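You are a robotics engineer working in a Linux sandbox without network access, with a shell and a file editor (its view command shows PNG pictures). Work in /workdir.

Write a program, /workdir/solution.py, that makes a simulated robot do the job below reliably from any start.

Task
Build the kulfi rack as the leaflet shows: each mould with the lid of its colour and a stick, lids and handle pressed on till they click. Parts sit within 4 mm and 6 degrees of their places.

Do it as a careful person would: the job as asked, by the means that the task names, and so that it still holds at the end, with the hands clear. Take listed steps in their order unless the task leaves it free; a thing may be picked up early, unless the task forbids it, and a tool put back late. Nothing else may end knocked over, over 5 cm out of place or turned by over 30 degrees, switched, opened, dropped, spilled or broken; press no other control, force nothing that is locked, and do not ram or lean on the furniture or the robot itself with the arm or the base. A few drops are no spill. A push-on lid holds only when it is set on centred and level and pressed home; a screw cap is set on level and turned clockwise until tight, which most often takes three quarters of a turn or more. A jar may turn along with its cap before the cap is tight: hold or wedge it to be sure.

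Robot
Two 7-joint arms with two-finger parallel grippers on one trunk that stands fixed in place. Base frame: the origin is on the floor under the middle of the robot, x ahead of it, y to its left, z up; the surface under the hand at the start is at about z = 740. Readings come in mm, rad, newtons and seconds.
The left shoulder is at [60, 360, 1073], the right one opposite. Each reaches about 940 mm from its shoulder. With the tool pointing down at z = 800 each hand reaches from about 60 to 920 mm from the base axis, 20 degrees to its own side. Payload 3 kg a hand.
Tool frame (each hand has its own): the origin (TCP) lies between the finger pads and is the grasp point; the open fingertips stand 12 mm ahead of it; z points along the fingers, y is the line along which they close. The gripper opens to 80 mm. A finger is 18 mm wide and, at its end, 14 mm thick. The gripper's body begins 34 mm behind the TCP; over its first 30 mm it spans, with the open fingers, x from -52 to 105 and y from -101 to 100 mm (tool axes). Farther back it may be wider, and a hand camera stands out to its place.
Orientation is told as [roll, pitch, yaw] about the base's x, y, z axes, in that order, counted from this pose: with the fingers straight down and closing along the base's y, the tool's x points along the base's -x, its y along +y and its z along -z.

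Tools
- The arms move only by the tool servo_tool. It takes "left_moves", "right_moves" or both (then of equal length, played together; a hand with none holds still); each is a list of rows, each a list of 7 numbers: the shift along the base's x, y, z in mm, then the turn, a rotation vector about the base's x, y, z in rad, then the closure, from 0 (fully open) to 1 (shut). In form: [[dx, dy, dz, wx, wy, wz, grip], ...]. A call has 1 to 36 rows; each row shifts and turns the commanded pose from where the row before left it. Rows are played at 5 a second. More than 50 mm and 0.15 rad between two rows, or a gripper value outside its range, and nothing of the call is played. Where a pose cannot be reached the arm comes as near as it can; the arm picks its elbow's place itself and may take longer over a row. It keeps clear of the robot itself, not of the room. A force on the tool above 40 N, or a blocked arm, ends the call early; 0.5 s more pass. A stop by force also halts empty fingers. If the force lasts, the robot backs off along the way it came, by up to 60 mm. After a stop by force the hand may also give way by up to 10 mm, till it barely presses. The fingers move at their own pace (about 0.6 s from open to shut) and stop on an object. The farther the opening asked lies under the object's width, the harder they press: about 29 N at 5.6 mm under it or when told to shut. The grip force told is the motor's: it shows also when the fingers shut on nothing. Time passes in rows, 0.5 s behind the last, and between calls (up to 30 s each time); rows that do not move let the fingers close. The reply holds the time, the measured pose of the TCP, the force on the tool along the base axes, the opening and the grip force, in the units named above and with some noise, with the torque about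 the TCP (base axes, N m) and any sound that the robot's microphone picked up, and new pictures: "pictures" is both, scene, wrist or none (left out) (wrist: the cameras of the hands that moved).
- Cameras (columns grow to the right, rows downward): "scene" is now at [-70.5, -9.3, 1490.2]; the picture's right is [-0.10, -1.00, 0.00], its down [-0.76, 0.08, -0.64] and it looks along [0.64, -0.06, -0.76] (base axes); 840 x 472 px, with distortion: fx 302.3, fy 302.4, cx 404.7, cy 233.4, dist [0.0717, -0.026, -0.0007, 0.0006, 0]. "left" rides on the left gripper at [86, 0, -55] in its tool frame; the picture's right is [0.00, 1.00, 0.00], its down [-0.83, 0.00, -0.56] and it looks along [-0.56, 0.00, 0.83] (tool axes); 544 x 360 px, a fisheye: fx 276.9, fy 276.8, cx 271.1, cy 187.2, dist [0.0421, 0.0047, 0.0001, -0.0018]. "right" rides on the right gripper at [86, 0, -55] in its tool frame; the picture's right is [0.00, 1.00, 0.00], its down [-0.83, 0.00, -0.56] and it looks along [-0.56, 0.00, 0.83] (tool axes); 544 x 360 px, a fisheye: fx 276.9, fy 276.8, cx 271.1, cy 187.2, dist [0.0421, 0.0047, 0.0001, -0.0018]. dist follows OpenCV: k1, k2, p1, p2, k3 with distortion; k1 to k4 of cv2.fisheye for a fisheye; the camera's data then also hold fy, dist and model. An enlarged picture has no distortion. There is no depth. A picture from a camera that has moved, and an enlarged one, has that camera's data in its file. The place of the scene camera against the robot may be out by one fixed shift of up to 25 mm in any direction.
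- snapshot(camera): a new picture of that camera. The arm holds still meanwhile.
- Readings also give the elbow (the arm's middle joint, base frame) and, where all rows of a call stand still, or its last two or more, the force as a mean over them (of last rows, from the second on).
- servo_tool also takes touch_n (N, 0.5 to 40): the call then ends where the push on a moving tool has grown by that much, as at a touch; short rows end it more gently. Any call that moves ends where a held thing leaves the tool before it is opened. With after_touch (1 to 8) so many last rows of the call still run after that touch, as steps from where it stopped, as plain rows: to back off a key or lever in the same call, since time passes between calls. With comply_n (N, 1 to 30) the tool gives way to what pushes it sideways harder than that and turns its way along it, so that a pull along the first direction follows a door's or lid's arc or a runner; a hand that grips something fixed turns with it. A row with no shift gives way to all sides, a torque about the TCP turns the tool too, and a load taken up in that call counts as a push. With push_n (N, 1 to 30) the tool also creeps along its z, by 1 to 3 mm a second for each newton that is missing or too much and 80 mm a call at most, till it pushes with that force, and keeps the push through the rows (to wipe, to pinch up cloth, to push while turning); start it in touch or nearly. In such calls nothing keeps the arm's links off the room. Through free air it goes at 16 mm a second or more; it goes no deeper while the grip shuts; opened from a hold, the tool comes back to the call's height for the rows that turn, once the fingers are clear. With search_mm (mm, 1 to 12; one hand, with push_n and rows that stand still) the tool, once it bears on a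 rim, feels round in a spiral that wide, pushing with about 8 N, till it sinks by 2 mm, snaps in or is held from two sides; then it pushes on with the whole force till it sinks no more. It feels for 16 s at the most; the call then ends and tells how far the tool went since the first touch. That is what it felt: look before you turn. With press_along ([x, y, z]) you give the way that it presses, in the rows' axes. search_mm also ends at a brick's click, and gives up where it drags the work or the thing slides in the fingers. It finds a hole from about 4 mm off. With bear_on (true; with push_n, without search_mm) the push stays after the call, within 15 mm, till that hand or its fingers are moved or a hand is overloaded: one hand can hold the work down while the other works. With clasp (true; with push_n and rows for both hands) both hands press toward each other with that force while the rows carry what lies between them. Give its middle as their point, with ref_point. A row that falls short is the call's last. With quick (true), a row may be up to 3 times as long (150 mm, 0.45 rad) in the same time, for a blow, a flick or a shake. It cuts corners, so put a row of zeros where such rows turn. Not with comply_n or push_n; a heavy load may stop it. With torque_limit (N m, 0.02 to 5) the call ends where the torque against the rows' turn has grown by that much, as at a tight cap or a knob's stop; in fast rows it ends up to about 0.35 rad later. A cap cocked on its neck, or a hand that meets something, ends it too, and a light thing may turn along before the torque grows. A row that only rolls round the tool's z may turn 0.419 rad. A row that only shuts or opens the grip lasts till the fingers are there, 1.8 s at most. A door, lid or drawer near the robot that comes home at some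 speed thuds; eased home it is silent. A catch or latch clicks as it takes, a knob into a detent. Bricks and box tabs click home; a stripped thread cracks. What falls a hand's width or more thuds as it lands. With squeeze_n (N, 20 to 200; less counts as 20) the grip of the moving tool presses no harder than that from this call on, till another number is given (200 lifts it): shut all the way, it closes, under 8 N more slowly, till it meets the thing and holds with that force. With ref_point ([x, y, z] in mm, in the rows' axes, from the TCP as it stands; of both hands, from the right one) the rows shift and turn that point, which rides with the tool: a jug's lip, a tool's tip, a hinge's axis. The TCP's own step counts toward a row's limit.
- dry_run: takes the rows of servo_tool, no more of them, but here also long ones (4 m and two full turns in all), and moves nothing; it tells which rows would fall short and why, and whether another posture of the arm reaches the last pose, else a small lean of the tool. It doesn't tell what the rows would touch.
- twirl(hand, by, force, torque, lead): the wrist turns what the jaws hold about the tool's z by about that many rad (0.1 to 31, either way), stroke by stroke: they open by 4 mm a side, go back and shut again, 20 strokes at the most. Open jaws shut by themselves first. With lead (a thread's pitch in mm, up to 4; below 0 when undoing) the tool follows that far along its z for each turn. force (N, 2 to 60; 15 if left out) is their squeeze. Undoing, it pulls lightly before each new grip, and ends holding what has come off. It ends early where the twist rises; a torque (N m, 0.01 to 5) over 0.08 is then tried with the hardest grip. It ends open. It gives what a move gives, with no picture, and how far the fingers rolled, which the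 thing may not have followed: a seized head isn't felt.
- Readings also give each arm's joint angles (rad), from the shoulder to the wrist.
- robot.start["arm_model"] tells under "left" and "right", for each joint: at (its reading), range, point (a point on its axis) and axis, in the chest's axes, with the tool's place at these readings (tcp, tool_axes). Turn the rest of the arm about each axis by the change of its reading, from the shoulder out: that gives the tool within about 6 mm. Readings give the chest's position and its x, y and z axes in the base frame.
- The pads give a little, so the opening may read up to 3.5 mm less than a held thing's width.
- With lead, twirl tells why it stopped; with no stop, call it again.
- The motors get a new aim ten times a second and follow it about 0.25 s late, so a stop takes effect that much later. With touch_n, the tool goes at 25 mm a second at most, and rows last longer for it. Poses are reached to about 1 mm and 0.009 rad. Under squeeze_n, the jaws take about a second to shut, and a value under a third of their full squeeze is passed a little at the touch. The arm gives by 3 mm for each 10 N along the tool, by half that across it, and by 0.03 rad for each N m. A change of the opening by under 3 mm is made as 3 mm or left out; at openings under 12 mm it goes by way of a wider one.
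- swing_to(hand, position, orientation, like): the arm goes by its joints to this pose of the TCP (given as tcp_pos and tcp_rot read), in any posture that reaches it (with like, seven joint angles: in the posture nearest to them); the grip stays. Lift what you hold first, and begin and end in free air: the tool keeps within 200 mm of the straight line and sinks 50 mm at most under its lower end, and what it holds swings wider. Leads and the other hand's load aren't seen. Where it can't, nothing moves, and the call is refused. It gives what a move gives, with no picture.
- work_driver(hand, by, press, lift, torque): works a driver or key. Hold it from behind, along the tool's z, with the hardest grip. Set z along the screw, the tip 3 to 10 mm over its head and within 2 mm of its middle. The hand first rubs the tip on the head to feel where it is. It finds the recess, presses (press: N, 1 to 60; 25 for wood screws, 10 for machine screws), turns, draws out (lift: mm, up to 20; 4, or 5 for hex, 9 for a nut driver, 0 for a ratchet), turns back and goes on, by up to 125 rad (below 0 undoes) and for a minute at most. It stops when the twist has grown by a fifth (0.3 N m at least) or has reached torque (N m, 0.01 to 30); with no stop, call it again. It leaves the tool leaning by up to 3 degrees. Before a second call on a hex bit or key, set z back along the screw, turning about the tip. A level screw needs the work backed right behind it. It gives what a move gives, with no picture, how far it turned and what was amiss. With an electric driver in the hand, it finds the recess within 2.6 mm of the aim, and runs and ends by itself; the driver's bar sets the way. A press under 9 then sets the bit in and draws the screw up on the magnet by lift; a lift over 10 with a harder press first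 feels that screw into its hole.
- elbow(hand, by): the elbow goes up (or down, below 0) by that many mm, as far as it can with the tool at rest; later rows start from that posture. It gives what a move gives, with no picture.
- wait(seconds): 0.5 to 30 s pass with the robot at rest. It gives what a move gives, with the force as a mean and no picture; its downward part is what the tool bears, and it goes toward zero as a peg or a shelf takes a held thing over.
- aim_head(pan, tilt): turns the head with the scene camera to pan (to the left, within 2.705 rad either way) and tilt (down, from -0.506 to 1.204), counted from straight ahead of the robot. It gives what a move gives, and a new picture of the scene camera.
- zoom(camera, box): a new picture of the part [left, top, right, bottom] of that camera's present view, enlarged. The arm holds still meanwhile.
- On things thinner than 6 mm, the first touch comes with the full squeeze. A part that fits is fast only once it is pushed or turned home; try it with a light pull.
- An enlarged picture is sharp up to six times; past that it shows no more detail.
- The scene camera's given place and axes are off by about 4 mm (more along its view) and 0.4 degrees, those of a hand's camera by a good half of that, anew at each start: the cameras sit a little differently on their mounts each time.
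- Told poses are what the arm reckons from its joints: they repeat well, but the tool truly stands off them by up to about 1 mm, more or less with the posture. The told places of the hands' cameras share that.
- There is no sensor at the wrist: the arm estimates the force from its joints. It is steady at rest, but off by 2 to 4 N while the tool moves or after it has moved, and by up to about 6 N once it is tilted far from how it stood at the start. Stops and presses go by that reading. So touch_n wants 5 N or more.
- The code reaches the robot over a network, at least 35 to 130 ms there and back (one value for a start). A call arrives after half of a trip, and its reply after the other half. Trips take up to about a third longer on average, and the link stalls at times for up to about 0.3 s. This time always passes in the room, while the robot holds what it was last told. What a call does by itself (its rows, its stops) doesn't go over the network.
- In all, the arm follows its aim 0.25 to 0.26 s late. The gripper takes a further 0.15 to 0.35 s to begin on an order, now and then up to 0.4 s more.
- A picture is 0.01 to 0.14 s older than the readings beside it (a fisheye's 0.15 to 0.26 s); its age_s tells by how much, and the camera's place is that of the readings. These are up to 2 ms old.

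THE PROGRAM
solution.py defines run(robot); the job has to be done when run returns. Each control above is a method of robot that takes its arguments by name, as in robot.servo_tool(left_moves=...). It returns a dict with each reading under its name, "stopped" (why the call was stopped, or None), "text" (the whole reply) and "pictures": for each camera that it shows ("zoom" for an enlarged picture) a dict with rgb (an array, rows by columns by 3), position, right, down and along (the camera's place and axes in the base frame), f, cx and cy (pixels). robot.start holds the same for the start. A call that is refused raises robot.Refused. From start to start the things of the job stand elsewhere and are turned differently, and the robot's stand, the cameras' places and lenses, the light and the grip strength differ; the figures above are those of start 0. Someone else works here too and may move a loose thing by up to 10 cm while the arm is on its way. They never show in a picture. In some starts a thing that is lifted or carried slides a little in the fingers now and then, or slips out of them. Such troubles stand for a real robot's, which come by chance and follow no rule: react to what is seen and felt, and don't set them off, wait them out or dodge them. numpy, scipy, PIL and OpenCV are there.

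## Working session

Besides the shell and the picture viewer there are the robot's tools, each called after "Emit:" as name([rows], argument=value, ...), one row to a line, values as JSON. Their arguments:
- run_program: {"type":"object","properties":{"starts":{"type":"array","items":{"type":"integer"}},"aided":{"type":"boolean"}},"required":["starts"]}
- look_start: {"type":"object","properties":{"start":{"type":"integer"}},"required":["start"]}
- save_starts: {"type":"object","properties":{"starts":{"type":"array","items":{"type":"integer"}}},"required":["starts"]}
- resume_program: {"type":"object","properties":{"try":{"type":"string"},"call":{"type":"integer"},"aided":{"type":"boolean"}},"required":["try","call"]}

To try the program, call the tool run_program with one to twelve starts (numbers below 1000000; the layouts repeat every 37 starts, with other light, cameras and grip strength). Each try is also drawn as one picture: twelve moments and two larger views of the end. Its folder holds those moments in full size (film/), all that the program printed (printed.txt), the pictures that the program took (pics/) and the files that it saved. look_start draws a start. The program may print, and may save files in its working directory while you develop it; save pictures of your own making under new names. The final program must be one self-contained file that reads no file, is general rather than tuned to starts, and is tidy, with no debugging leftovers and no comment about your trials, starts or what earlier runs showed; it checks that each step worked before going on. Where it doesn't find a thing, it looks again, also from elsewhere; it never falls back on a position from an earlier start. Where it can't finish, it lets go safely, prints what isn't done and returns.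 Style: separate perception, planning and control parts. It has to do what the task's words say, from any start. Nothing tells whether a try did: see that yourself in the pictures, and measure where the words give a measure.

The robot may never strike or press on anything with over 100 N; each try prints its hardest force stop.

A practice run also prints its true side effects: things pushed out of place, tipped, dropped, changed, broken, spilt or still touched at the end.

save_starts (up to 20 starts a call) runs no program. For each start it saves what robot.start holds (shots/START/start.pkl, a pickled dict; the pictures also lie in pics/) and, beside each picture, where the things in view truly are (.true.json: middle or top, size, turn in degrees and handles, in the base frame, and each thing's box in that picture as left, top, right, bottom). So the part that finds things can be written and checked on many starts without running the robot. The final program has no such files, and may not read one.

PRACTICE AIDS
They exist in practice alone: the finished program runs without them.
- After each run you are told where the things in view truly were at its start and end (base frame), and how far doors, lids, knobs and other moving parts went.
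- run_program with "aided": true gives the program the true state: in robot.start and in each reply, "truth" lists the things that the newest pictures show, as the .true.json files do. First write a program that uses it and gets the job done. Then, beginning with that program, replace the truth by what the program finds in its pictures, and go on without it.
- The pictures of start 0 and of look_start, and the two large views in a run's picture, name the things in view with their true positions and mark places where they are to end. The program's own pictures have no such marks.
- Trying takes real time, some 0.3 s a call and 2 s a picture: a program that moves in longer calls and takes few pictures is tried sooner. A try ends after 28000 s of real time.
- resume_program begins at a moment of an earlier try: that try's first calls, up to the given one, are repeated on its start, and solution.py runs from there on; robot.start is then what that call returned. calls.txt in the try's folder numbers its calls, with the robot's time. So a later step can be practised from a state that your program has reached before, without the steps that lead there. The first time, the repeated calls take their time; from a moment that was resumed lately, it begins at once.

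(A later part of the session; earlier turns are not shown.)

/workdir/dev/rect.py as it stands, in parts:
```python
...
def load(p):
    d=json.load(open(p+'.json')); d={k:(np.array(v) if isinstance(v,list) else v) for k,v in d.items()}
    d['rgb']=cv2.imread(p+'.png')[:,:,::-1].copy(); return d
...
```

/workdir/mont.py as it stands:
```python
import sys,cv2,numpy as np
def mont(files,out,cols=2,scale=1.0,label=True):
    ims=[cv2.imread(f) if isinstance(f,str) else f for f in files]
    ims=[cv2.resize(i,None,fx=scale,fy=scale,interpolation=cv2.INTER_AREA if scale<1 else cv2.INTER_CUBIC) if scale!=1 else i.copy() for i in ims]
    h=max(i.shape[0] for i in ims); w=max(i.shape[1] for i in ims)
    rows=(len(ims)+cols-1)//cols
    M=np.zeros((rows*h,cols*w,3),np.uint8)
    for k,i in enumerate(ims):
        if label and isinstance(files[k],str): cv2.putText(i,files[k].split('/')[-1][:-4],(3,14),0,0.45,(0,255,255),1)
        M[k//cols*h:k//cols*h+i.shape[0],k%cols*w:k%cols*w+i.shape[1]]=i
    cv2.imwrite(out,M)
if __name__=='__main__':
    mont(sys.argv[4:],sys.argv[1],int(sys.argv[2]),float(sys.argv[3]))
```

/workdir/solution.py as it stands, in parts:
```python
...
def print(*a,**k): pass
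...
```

```bash
cd /workdir; ls; ls dev runs; cat dev/rect.py; cat dev/lib1.py; cat solution.py
```

```text
dev
mont.py
pics
runs
shots
solution.py
start0
tab.py
dev:
lib0.py
lib1.py
rect.py

runs:
002_start1
004_start5
005_start5
006_start5
007_start5
008_start5
009_start5
010_start5
011_start5
012_start0
012_start1
013_start43
013_start46
013_start48
013_start53
013_start55
013_start60
013_start64
013_start65
013_start69
013_start72
import numpy as np, json, cv2
def load(p):
    d=json.load(open(p+'.json')); d={k:(np.array(v) if isinstance(v,list) else v) for k,v in d.items()}
    d['rgb']=cv2.imread(p+'.png')[:,:,::-1].copy(); return d
def proj(c,P):
    Q=(np.asarray(P,float)-c['position'])@np.array([c['right'],c['down'],c['along']]).T
    x,y,z=Q[...,0],Q[...,1],Q[...,2]
    m=c.get('model')
    if m=='fisheye':
        r=np.hypot(x,y)+1e-9; t=np.arctan2(r,z); k=c['dist']
        td=t*(1+k[0]*t**2+k[1]*t**4+k[2]*t**6+k[3]*t**8); x,y=x/r*td,y/r*td
    else:
        x,y=x/z,y/z
        if m=='radial':
            k=c['dist']; r2=x*x+y*y; g=1+k[0]*r2+k[1]*r2**2+k[4]*r2**3
            x,y=x*g+2*k[2]*x*y+k[3]*(r2+2*x*x),y*g+k[2]*(r2+2*y*y)+2*k[3]*x*y
    return np.stack([c['f']*x+c['cx'],c.get('fy',c['f'])*y+c['cy']],-1)
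def rect(c,o,u,v,ur,vr,s=4,grid=10):
    U=np.arange(ur[0],ur[1],1/s); V=np.arange(vr[1],vr[0],-1/s)
    P=np.array(o,float)+U[None,:,None]*np.array(u,float)+V[:,None,None]*np.array(v,float)
    m=proj(c,P).astype(np.float32)
    im=cv2.remap(c['rgb'][:,:,::-1].copy(),m[...,0],m[...,1],cv2.INTER_CUBIC)
    ov=im.copy()
    for a in range(int(np.ceil(ur[0]/grid))*grid,int(ur[1]),grid):
        x=int(round((a-ur[0])*s)); cv2.line(ov,(x,0),(x,im.shape[0]),(255,255,0),1)
        if a%(2*grid)==0: cv2.putText(im,str(a),(x+1,10),0,0.35,(255,0,0),1);cv2.putText(ov,str(a),(x+1,10),0,0.35,(255,0,0),1)
    for a in range(int(np.ceil(vr[0]/grid))*grid,int(vr[1]),grid):
        y=int(round((vr[1]-a)*s)); cv2.line(ov,(0,y),(im.shape[1],y),(255,255,0),1)
        if a%(2*grid)==0: cv2.putText(im,str(a),(1,y-1),0,0.35,(255,0,0),1);cv2.putText(ov,str(a),(1,y-1),0,0.35,(255,0,0),1)
    return cv2.addWeighted(im,0.72,ov,0.28,0)
import numpy as np, json, pickle, cv2
from scipy.spatial.transform import Rotation as Rot
R0=np.diag([-1.,1,-1])
def rpy2R(r): return Rot.from_euler('xyz',r).as_matrix()@R0
def toolR(yaw,pitch=0,roll=0): return Rot.from_euler('xyz',np.radians([roll,pitch,yaw])).as_matrix()@R0
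class A:
    def __init__(s,robot,h):
        s.r=robot; s.h=h; s.last=robot.start; s.g=1-s.last[h+'_finger_gap']/80; s.g=min(1,max(0,s.g)); s.p,s.R=s.pose(); s.n=1
    def pose(s): return np.array(s.last[s.h+'_tcp_pos']),rpy2R(s.last[s.h+'_tcp_rot'])
    def rows(s,rows,tag='',**kw):
        s.last=s.r.servo_tool(**{s.h+'_moves':rows},**kw); h=s.h
        for r in rows:
            s.p=s.p+r[:3]; s.R=Rot.from_rotvec(r[3:6]).as_matrix()@s.R
        p1,R1=s.pose(); e=p1-s.p
        extra=[l for l in s.last['text'].split('\n') if not l.startswith(('left','right','time_s','chest','head'))]
        print(f"{s.last['time_s']:.1f}",h,tag,p1,'err',np.round(e,1),np.round(Rot.from_matrix(R1@s.R.T).as_rotvec(),3),'F',s.last[h+'_wrist_force'],'gap',s.last[h+'_finger_gap'],s.last[h+'_finger_force'],s.last['stopped'],extra)
        if s.last['stopped'] or np.linalg.norm(e)>2 or 'push_n' in kw: s.n=0
        s.n=min(s.n+1,6); s.p=s.p+e/s.n; s.R=Rot.from_rotvec(Rot.from_matrix(R1@s.R.T).as_rotvec()/s.n).as_matrix()@s.R
        return s.last
    def go(s,p,R=None,gap=None,step=40,hold=0,tag='go',**kw):
        if R is None: R=s.R
        if gap is not None: s.g=1-gap/80
        d=np.array(p)-s.p; w=Rot.from_matrix(R@s.R.T).as_rotvec()
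        n=int(max(1,np.ceil(np.linalg.norm(d)/step),np.ceil(np.linalg.norm(w)/0.13)))
        return s.rows([[*map(float,d/n),*map(float,w/n),s.g]]*n+[[0,0,0,0,0,0,s.g]]*hold,tag,**kw)
    def by(s,d,**kw): return s.go(s.p+d,**kw)
    def grip(s,gap,n=4,**kw):
        s.g=1-gap/80; return s.rows([[0,0,0,0,0,0,s.g]]*n,'grip',**kw)
    def zoom(s,P,half):
        p,R=s.pose(); c=p+R@np.array([86,0,-55.]); A=R@np.array([[0,1,0],[-0.8276,0,-0.5613],[-0.5613,0,0.8276]]).T
        q=(np.array(P)-c)@A; r=np.hypot(q[0],q[1]); t=np.arctan2(r,q[2]); t*=1+0.042*t*t
        u,v=271+277*t*q[0]/r,187+277*t*q[1]/r
        return s.r.zoom(camera=s.h,box=[int(max(0,u-half)),int(max(0,v-half)),int(min(544,u+half)),int(min(360,v+half))])
def ax(d): a=np.radians(d); return np.array([np.cos(a),np.sin(a),0]),np.array([-np.sin(a),np.cos(a),0])
Z=np.array([0,0,1.])
import numpy as np, json, pickle, cv2
from scipy.spatial.transform import Rotation as Rot
R0=np.diag([-1.,1,-1])
def rpy2R(r): return Rot.from_euler('xyz',r).as_matrix()@R0
def toolR(yaw,pitch=0,roll=0): return Rot.from_euler('xyz',np.radians([roll,pitch,yaw])).as_matrix()@R0
class A:
    def __init__(s,robot,h):
        s.r=robot; s.h=h; s.last=robot.start; s.g=1-s.last[h+'_finger_gap']/80; s.g=min(1,max(0,s.g)); s.p,s.R=s.pose(); s.n=1
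    def pose(s): return np.array(s.last[s.h+'_tcp_pos']),rpy2R(s.last[s.h+'_tcp_rot'])
    def rows(s,rows,tag='',**kw):
        s.last=s.r.servo_tool(**{s.h+'_moves':rows},**kw); h=s.h
        for r in rows:
            s.p=s.p+r[:3]; s.R=Rot.from_rotvec(r[3:6]).as_matrix()@s.R
        p1,R1=s.pose(); e=p1-s.p
        extra=[l for l in s.last['text'].split('\n') if not l.startswith(('left','right','time_s','chest','head'))]
        print(f"{s.last['time_s']:.1f}",h,tag,p1,'err',np.round(e,1),np.round(Rot.from_matrix(R1@s.R.T).as_rotvec(),3),'F',s.last[h+'_wrist_force'],'gap',s.last[h+'_finger_gap'],s.last[h+'_finger_force'],s.last['stopped'],extra)
        if s.last['stopped'] or np.linalg.norm(e)>2 or 'push_n' in kw: s.n=0
        s.n=min(s.n+1,6); s.p=s.p+e/s.n; s.R=Rot.from_rotvec(Rot.from_matrix(R1@s.R.T).as_rotvec()/s.n).as_matrix()@s.R
        return s.last
    def go(s,p,R=None,gap=None,step=40,hold=0,tag='go',**kw):
        if R is None: R=s.R
        if gap is not None: s.g=1-gap/80
        d=np.array(p)-s.p; w=Rot.from_matrix(R@s.R.T).as_rotvec()
        n=int(max(1,np.ceil(np.linalg.norm(d)/step),np.ceil(np.linalg.norm(w)/0.13)))
        return s.rows([[*map(float,d/n),*map(float,w/n),s.g]]*n+[[0,0,0,0,0,0,s.g]]*hold,tag,**kw)
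    def by(s,d,**kw): return s.go(s.p+d,**kw)
    def grip(s,gap,n=4,**kw):
        s.g=1-gap/80; return s.rows([[0,0,0,0,0,0,s.g]]*n,'grip',**kw)
    def zoom(s,P,half):
        p,R=s.pose(); c=p+R@np.array([86,0,-55.]); A=R@np.array([[0,1,0],[-0.8276,0,-0.5613],[-0.5613,0,0.8276]]).T
        q=(np.array(P)-c)@A; r=np.hypot(q[0],q[1]); t=np.arctan2(r,q[2]); t*=1+0.042*t*t
        u,v=271+277*t*q[0]/r,187+277*t*q[1]/r
        return s.r.zoom(camera=s.h,box=[int(max(0,u-half)),int(max(0,v-half)),int(min(544,u+half)),int(min(360,v+half))])
def ax(d): a=np.radians(d); return np.array([np.cos(a),np.sin(a),0]),np.array([-np.sin(a),np.cos(a),0])
Z=np.array([0,0,1.])
def print(*a,**k): pass
def run(robot):
    import time
    L=A(robot,'left'); R=A(robot,'right'); s=robot.start
    T=s['truth']; T=T['things'] if isinstance(T,dict) else T
    json.dump(T,open('truth.json','w'))
    n=14
    rows=lambda a,p:[[*map(float,(np.array(p)-a.p)/n),0,0,0,0]]*n
    r=robot.servo_tool(left_moves=rows(L,[340,500,1100]),right_moves=rows(R,[340,-500,1100]),pictures='scene')
    print(r['left_tcp_pos'],r['right_tcp_pos'],r['stopped'])
    L.last=R.last=r; L.p,L.R=L.pose(); R.p,R.R=R.pose()
    c=r['pictures']['scene']; f=c['f']
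    robot.zoom(camera='scene',box=[c['cx']-0.58*f,max(0,c['cy']-0.38*f),c['cx']+0.55*f,c['cy']+0.26*f])
    d=[t for t in T if t['name']=='holed deck'][0]; D=np.array([*d['centre'][:2],765.]); n=d['yaw']+90
    log=[]
    for yaw,pitch,h in ((n-40,0,950),(n+10,-15,925),(n+60,0,950),(n+120,0,965)):
        Rm=toolR(yaw,pitch); p=D+[0,0,h-765]
        R.go(p,Rm); z=R.zoom(D,165); log.append([R.last['right_tcp_pos'],R.last['right_tcp_rot']])
    R.go(D+[0,0,300],toolR(n,10),pictures='wrist'); log.append([R.last['right_tcp_pos'],R.last['right_tcp_rot']])
    json.dump(log,open('poses.json','w'))
```

```bash
cd /workdir; cat runs/013_start72/calls.txt | cut -c1-300; cat runs/013_start72/printed.txt | cut -c1-300 | head -50; ls runs/013_start72 runs/013_start72/pics
```

```text
1 4.1 s servo_tool
2 4.2 s zoom
3 10.0 s servo_tool
4 10.1 s zoom
5 13.0 s servo_tool
6 13.1 s zoom
7 15.1 s servo_tool
8 15.2 s zoom
9 17.6 s servo_tool
10 17.7 s zoom
11 21.0 s servo_tool
runs/013_start72:
calls.txt
film
film.png
pics
poses.json
printed.txt
solution.py
truth.json

runs/013_start72/pics:
000_left.json
000_left.png
000_right.json
000_right.png
000_scene.json
000_scene.png
001_scene.json
001_scene.png
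002_zoom.json
002_zoom.png
005_zoom.json
005_zoom.png
007_zoom.json
007_zoom.png
010_zoom.json
010_zoom.png
012_zoom.json
012_zoom.png
013_right.json
013_right.png
```

View /workdir/runs/013_start72/film.png

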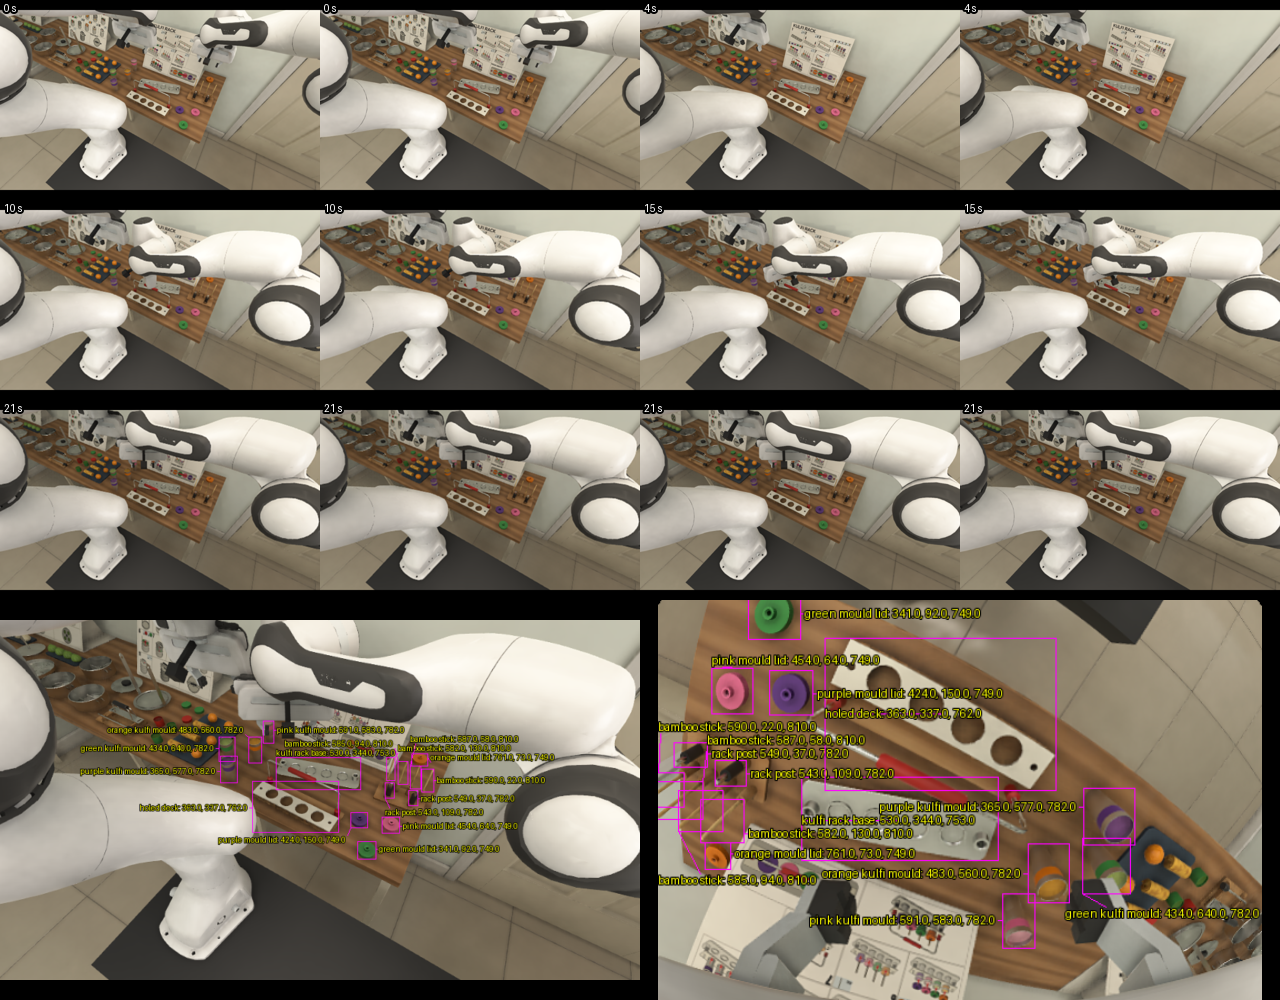

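```bash
cd /workdir; cat runs/013_start72/poses.json; echo; python3 - <<'E'
import json
T=json.load(open('runs/013_start72/truth.json'))
for t in T: print(t['name'],t['centre'],t['yaw'])
E
python3 mont.py /tmp/m.png 3 0.8 runs/013_start72/pics/{005,007,010,012}_zoom.png runs/013_start72/pics/013_right.png runs/013_start72/pics/002_zoom.png
```

```text
[[[363.6, 336.0, 949.3], [-0.002, -0.003, -0.737]], [[363.3, 336.8, 924.3], [0.0, -0.26, 0.143]], [[362.9, 337.1, 949.1], [0.005, 0.0, 1.014]], [[362.6, 337.6, 964.6], [0.002, 0.0, 2.061]], [[362.0, 345.1, 1039.3], [0.052, 0.042, 0.582]]]
kulfi rack base [530.0, 344.0, 753.0] -74.0
rack post [543.0, 109.0, 782.0] -86.0
rack post [549.0, 37.0, 782.0] -86.0
holed deck [363.0, 337.0, 762.0] -92.0
orange kulfi mould [483.0, 560.0, 782.0] 168.0
bamboo stick [582.0, 130.0, 810.0] -86.0
green kulfi mould [434.0, 640.0, 782.0] 175.0
bamboo stick [585.0, 94.0, 810.0] -86.0
pink kulfi mould [591.0, 583.0, 782.0] -35.0
bamboo stick [587.0, 58.0, 810.0] -86.0
purple kulfi mould [365.0, 577.0, 782.0] -119.0
bamboo stick [590.0, 22.0, 810.0] -86.0
orange mould lid [761.0, 73.0, 749.0] 65.0
green mould lid [341.0, 92.0, 749.0] -178.0
pink mould lid [454.0, 64.0, 749.0] -176.0
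purple mould lid [424.0, 150.0, 749.0] -109.0
```

```bash
cd /workdir; for r in 005 006 007 008 009 010; do echo $r $(ls runs/${r}_start5/pics | grep png | tr '\n' ' '); done; python3 - <<'E'
import pickle
s=pickle.load(open('shots/0/start.pkl','rb'))
print([k for k in s])
print(s['arm_model']['left'])
print({k:(v if k!='rgb' else v.shape) for k,v in s['pictures']['left'].items()})
print({k:(v if k!='rgb' else v.shape) for k,v in s['pictures']['scene'].items()})
E
cat runs/013_start72/pics/005_zoom.json
```

```text
005 000_left.png 000_right.png 000_scene.png 004_right.png 005_zoom.png 006_zoom.png 007_zoom.png 008_zoom.png 009_zoom.png 010_right.png 011_right.png 012_zoom.png 013_zoom.png 017_right.png 018_zoom.png 019_zoom.png 022_left.png 022_scene.png 023_zoom.png 024_right.png 024_scene.png 025_zoom.png 026_zoom.png
006 000_left.png 000_right.png 000_scene.png 039_zoom.png 040_zoom.png 041_zoom.png 047_zoom.png 048_zoom.png 054_zoom.png 059_zoom.png 061_left.png
007 000_left.png 000_right.png 000_scene.png 008_zoom.png 012_zoom.png 018_zoom.png 020_zoom.png 027_zoom.png 030_zoom.png 036_zoom.png 039_zoom.png 046_zoom.png 049_right.png 051_right.png 051_scene.png 053_right.png 053_scene.png 054_right.png 054_scene.png 056_right.png 056_scene.png
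008 058_right.png 058_scene.png 060_zoom.png 065_zoom.png 070_zoom.png 073_zoom.png 120_zoom.png 124_zoom.png 128_zoom.png 130_zoom.png 140_zoom.png 151_zoom.png 154_zoom.png 164_zoom.png 175_zoom.png 177_zoom.png 187_zoom.png 198_zoom.png 200_zoom.png 210_zoom.png
009 116_zoom.png 117_scene.png 119_zoom.png 121_zoom.png 122_scene.png
010 124_scene.png 183_zoom.png 189_zoom.png 192_zoom.png 199_zoom.png 204_zoom.png 207_zoom.png 214_zoom.png 220_zoom.png 223_zoom.png 230_zoom.png 235_zoom.png 238_zoom.png 245_zoom.png 249_right.png 249_scene.png 251_right.png 251_scene.png 252_zoom.png 253_zoom.png 254_right.png 254_scene.png 260_zoom.png
['stopped', 'text', 'time_s', 'left_tcp_pos', 'left_tcp_rot', 'left_wrist_force', 'left_wrist_torque', 'left_finger_gap', 'left_finger_force', 'left_joint angles', 'left_elbow', 'right_tcp_pos', 'right_tcp_rot', 'right_wrist_force', 'right_wrist_torque', 'right_finger_gap', 'right_finger_force', 'right_joint angles', 'right_elbow', 'chest position', 'chest axes', 'head pan, tilt', 'pictures', 'arm_model']
{'at': [0.50056, -0.06248, 0.11606, 2.21465, 0.00855, 0.9896, 0.61052], 'range': [[-2.86234, 2.86234], [-1.72788, 1.72788], [-2.86234, 2.86234], [0.10472, 3.03687], [-2.86234, 2.86234], [-0.57596, 3.12414], [-3.64774, 2.07694]], 'point': [[60.0, 360.0, 0.0], [60.0, 360.0, 0.0], [42.7, 369.5, 315.4], [109.9, 321.8, 320.5], [409.3, 111.0, 178.4], [409.3, 111.0, 178.4], [481.3, 60.5, 71.4]], 'axis': [[0.0, 0.0, -1.0], [0.4799, 0.8773, 0.0], [0.0547, -0.0299, -0.9981], [0.578, 0.816, 0.0072], [-0.6841, 0.4797, 0.5495], [0.5742, 0.8187, 0.0], [0.0005, -0.0003, 1.0]], 'slides': [False, False, False, False, False, False, False], 'tcp': [481.2, 60.6, -28.6], 'tool_axes': [[-1.0, 0.0011, 0.0005], [0.0011, 1.0, 0.0003], [-0.0005, 0.0003, -1.0]]}
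{'position': array([ 395.4,   60.5, 1098.7]), 'right': array([1.7e-03, 1.0e+00, 7.0e-04]), 'down': array([ 0.8276, -0.0019,  0.5614]), 'along': array([ 5.614e-01, -4.000e-04, -8.276e-01]), 'f': 276.9, 'cx': 271.1, 'cy': 187.2, 'fy': 276.8, 'dist': array([ 0.0421,  0.0047,  0.0001, -0.0018]), 'model': 'fisheye', 'age_s': 0.239, 'rgb': (360, 544, 3)}
{'position': array([ -70.5,   -9.3, 1490.2]), 'right': array([-0.0994, -0.9951,  0.    ]), 'down': array([-0.7611,  0.076 , -0.6442]), 'along': array([ 0.641 , -0.064 , -0.7649]), 'f': 302.3, 'cx': 404.7, 'cy': 233.4, 'fy': 302.4, 'dist': array([ 0.0717, -0.026 , -0.0007,  0.0006,  0.    ]), 'model': 'radial', 'age_s': 0.037, 'rgb': (472, 840, 3)}
{"position": [299.3, 394.9, 1004.3], "right": [0.6704, 0.742, -0.0028], "down": [0.6132, -0.5518, 0.5651], "along": [0.4178, -0.3806, -0.825], "f": 345.9, "cx": 272.0, "cy": 358.9, "age_s": 0.17}
```

```bash
cd /workdir; python3 mont.py /tmp/m.png 4 0.7 runs/013_start43/pics/{005,007,010,012}_zoom.png runs/013_start55/pics/{005,007,010,012}_zoom.png 2>&1 | tail -1; ls runs/013_start43/pics runs/013_start55/pics | tr '\n' ' '
```

```text
runs/013_start43/pics: 000_left.json 000_left.png 000_right.json 000_right.png 000_scene.json 000_scene.png 001_scene.json 001_scene.png 002_zoom.json 002_zoom.png 004_zoom.json 004_zoom.png 007_zoom.json 007_zoom.png 009_zoom.json 009_zoom.png 011_zoom.json 011_zoom.png 012_right.json 012_right.png  runs/013_start55/pics: 000_left.json 000_left.png 000_right.json 000_right.png 000_scene.json 000_scene.png 001_scene.json 001_scene.png 002_zoom.json 002_zoom.png 004_zoom.json 004_zoom.png 007_zoom.json 007_zoom.png 009_zoom.json 009_zoom.png 011_zoom.json 011_zoom.png 012_right.json 012_right.png 
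```

```bash
cd /workdir; python3 mont.py /tmp/m.png 4 0.7 runs/013_start43/pics/0{04,07,09,11}_zoom.png runs/013_start55/pics/0{04,07,09,11}_zoom.png; python3 mont.py /tmp/m2.png 5 0.6 runs/007_start5/pics/0{08,12,18,20,36,39}_zoom.png runs/008_start5/pics/{070,073,128,130,140,151,154}_zoom.png runs/010_start5/pics/{183,189}_zoom.png
```

```text
(no output)
```

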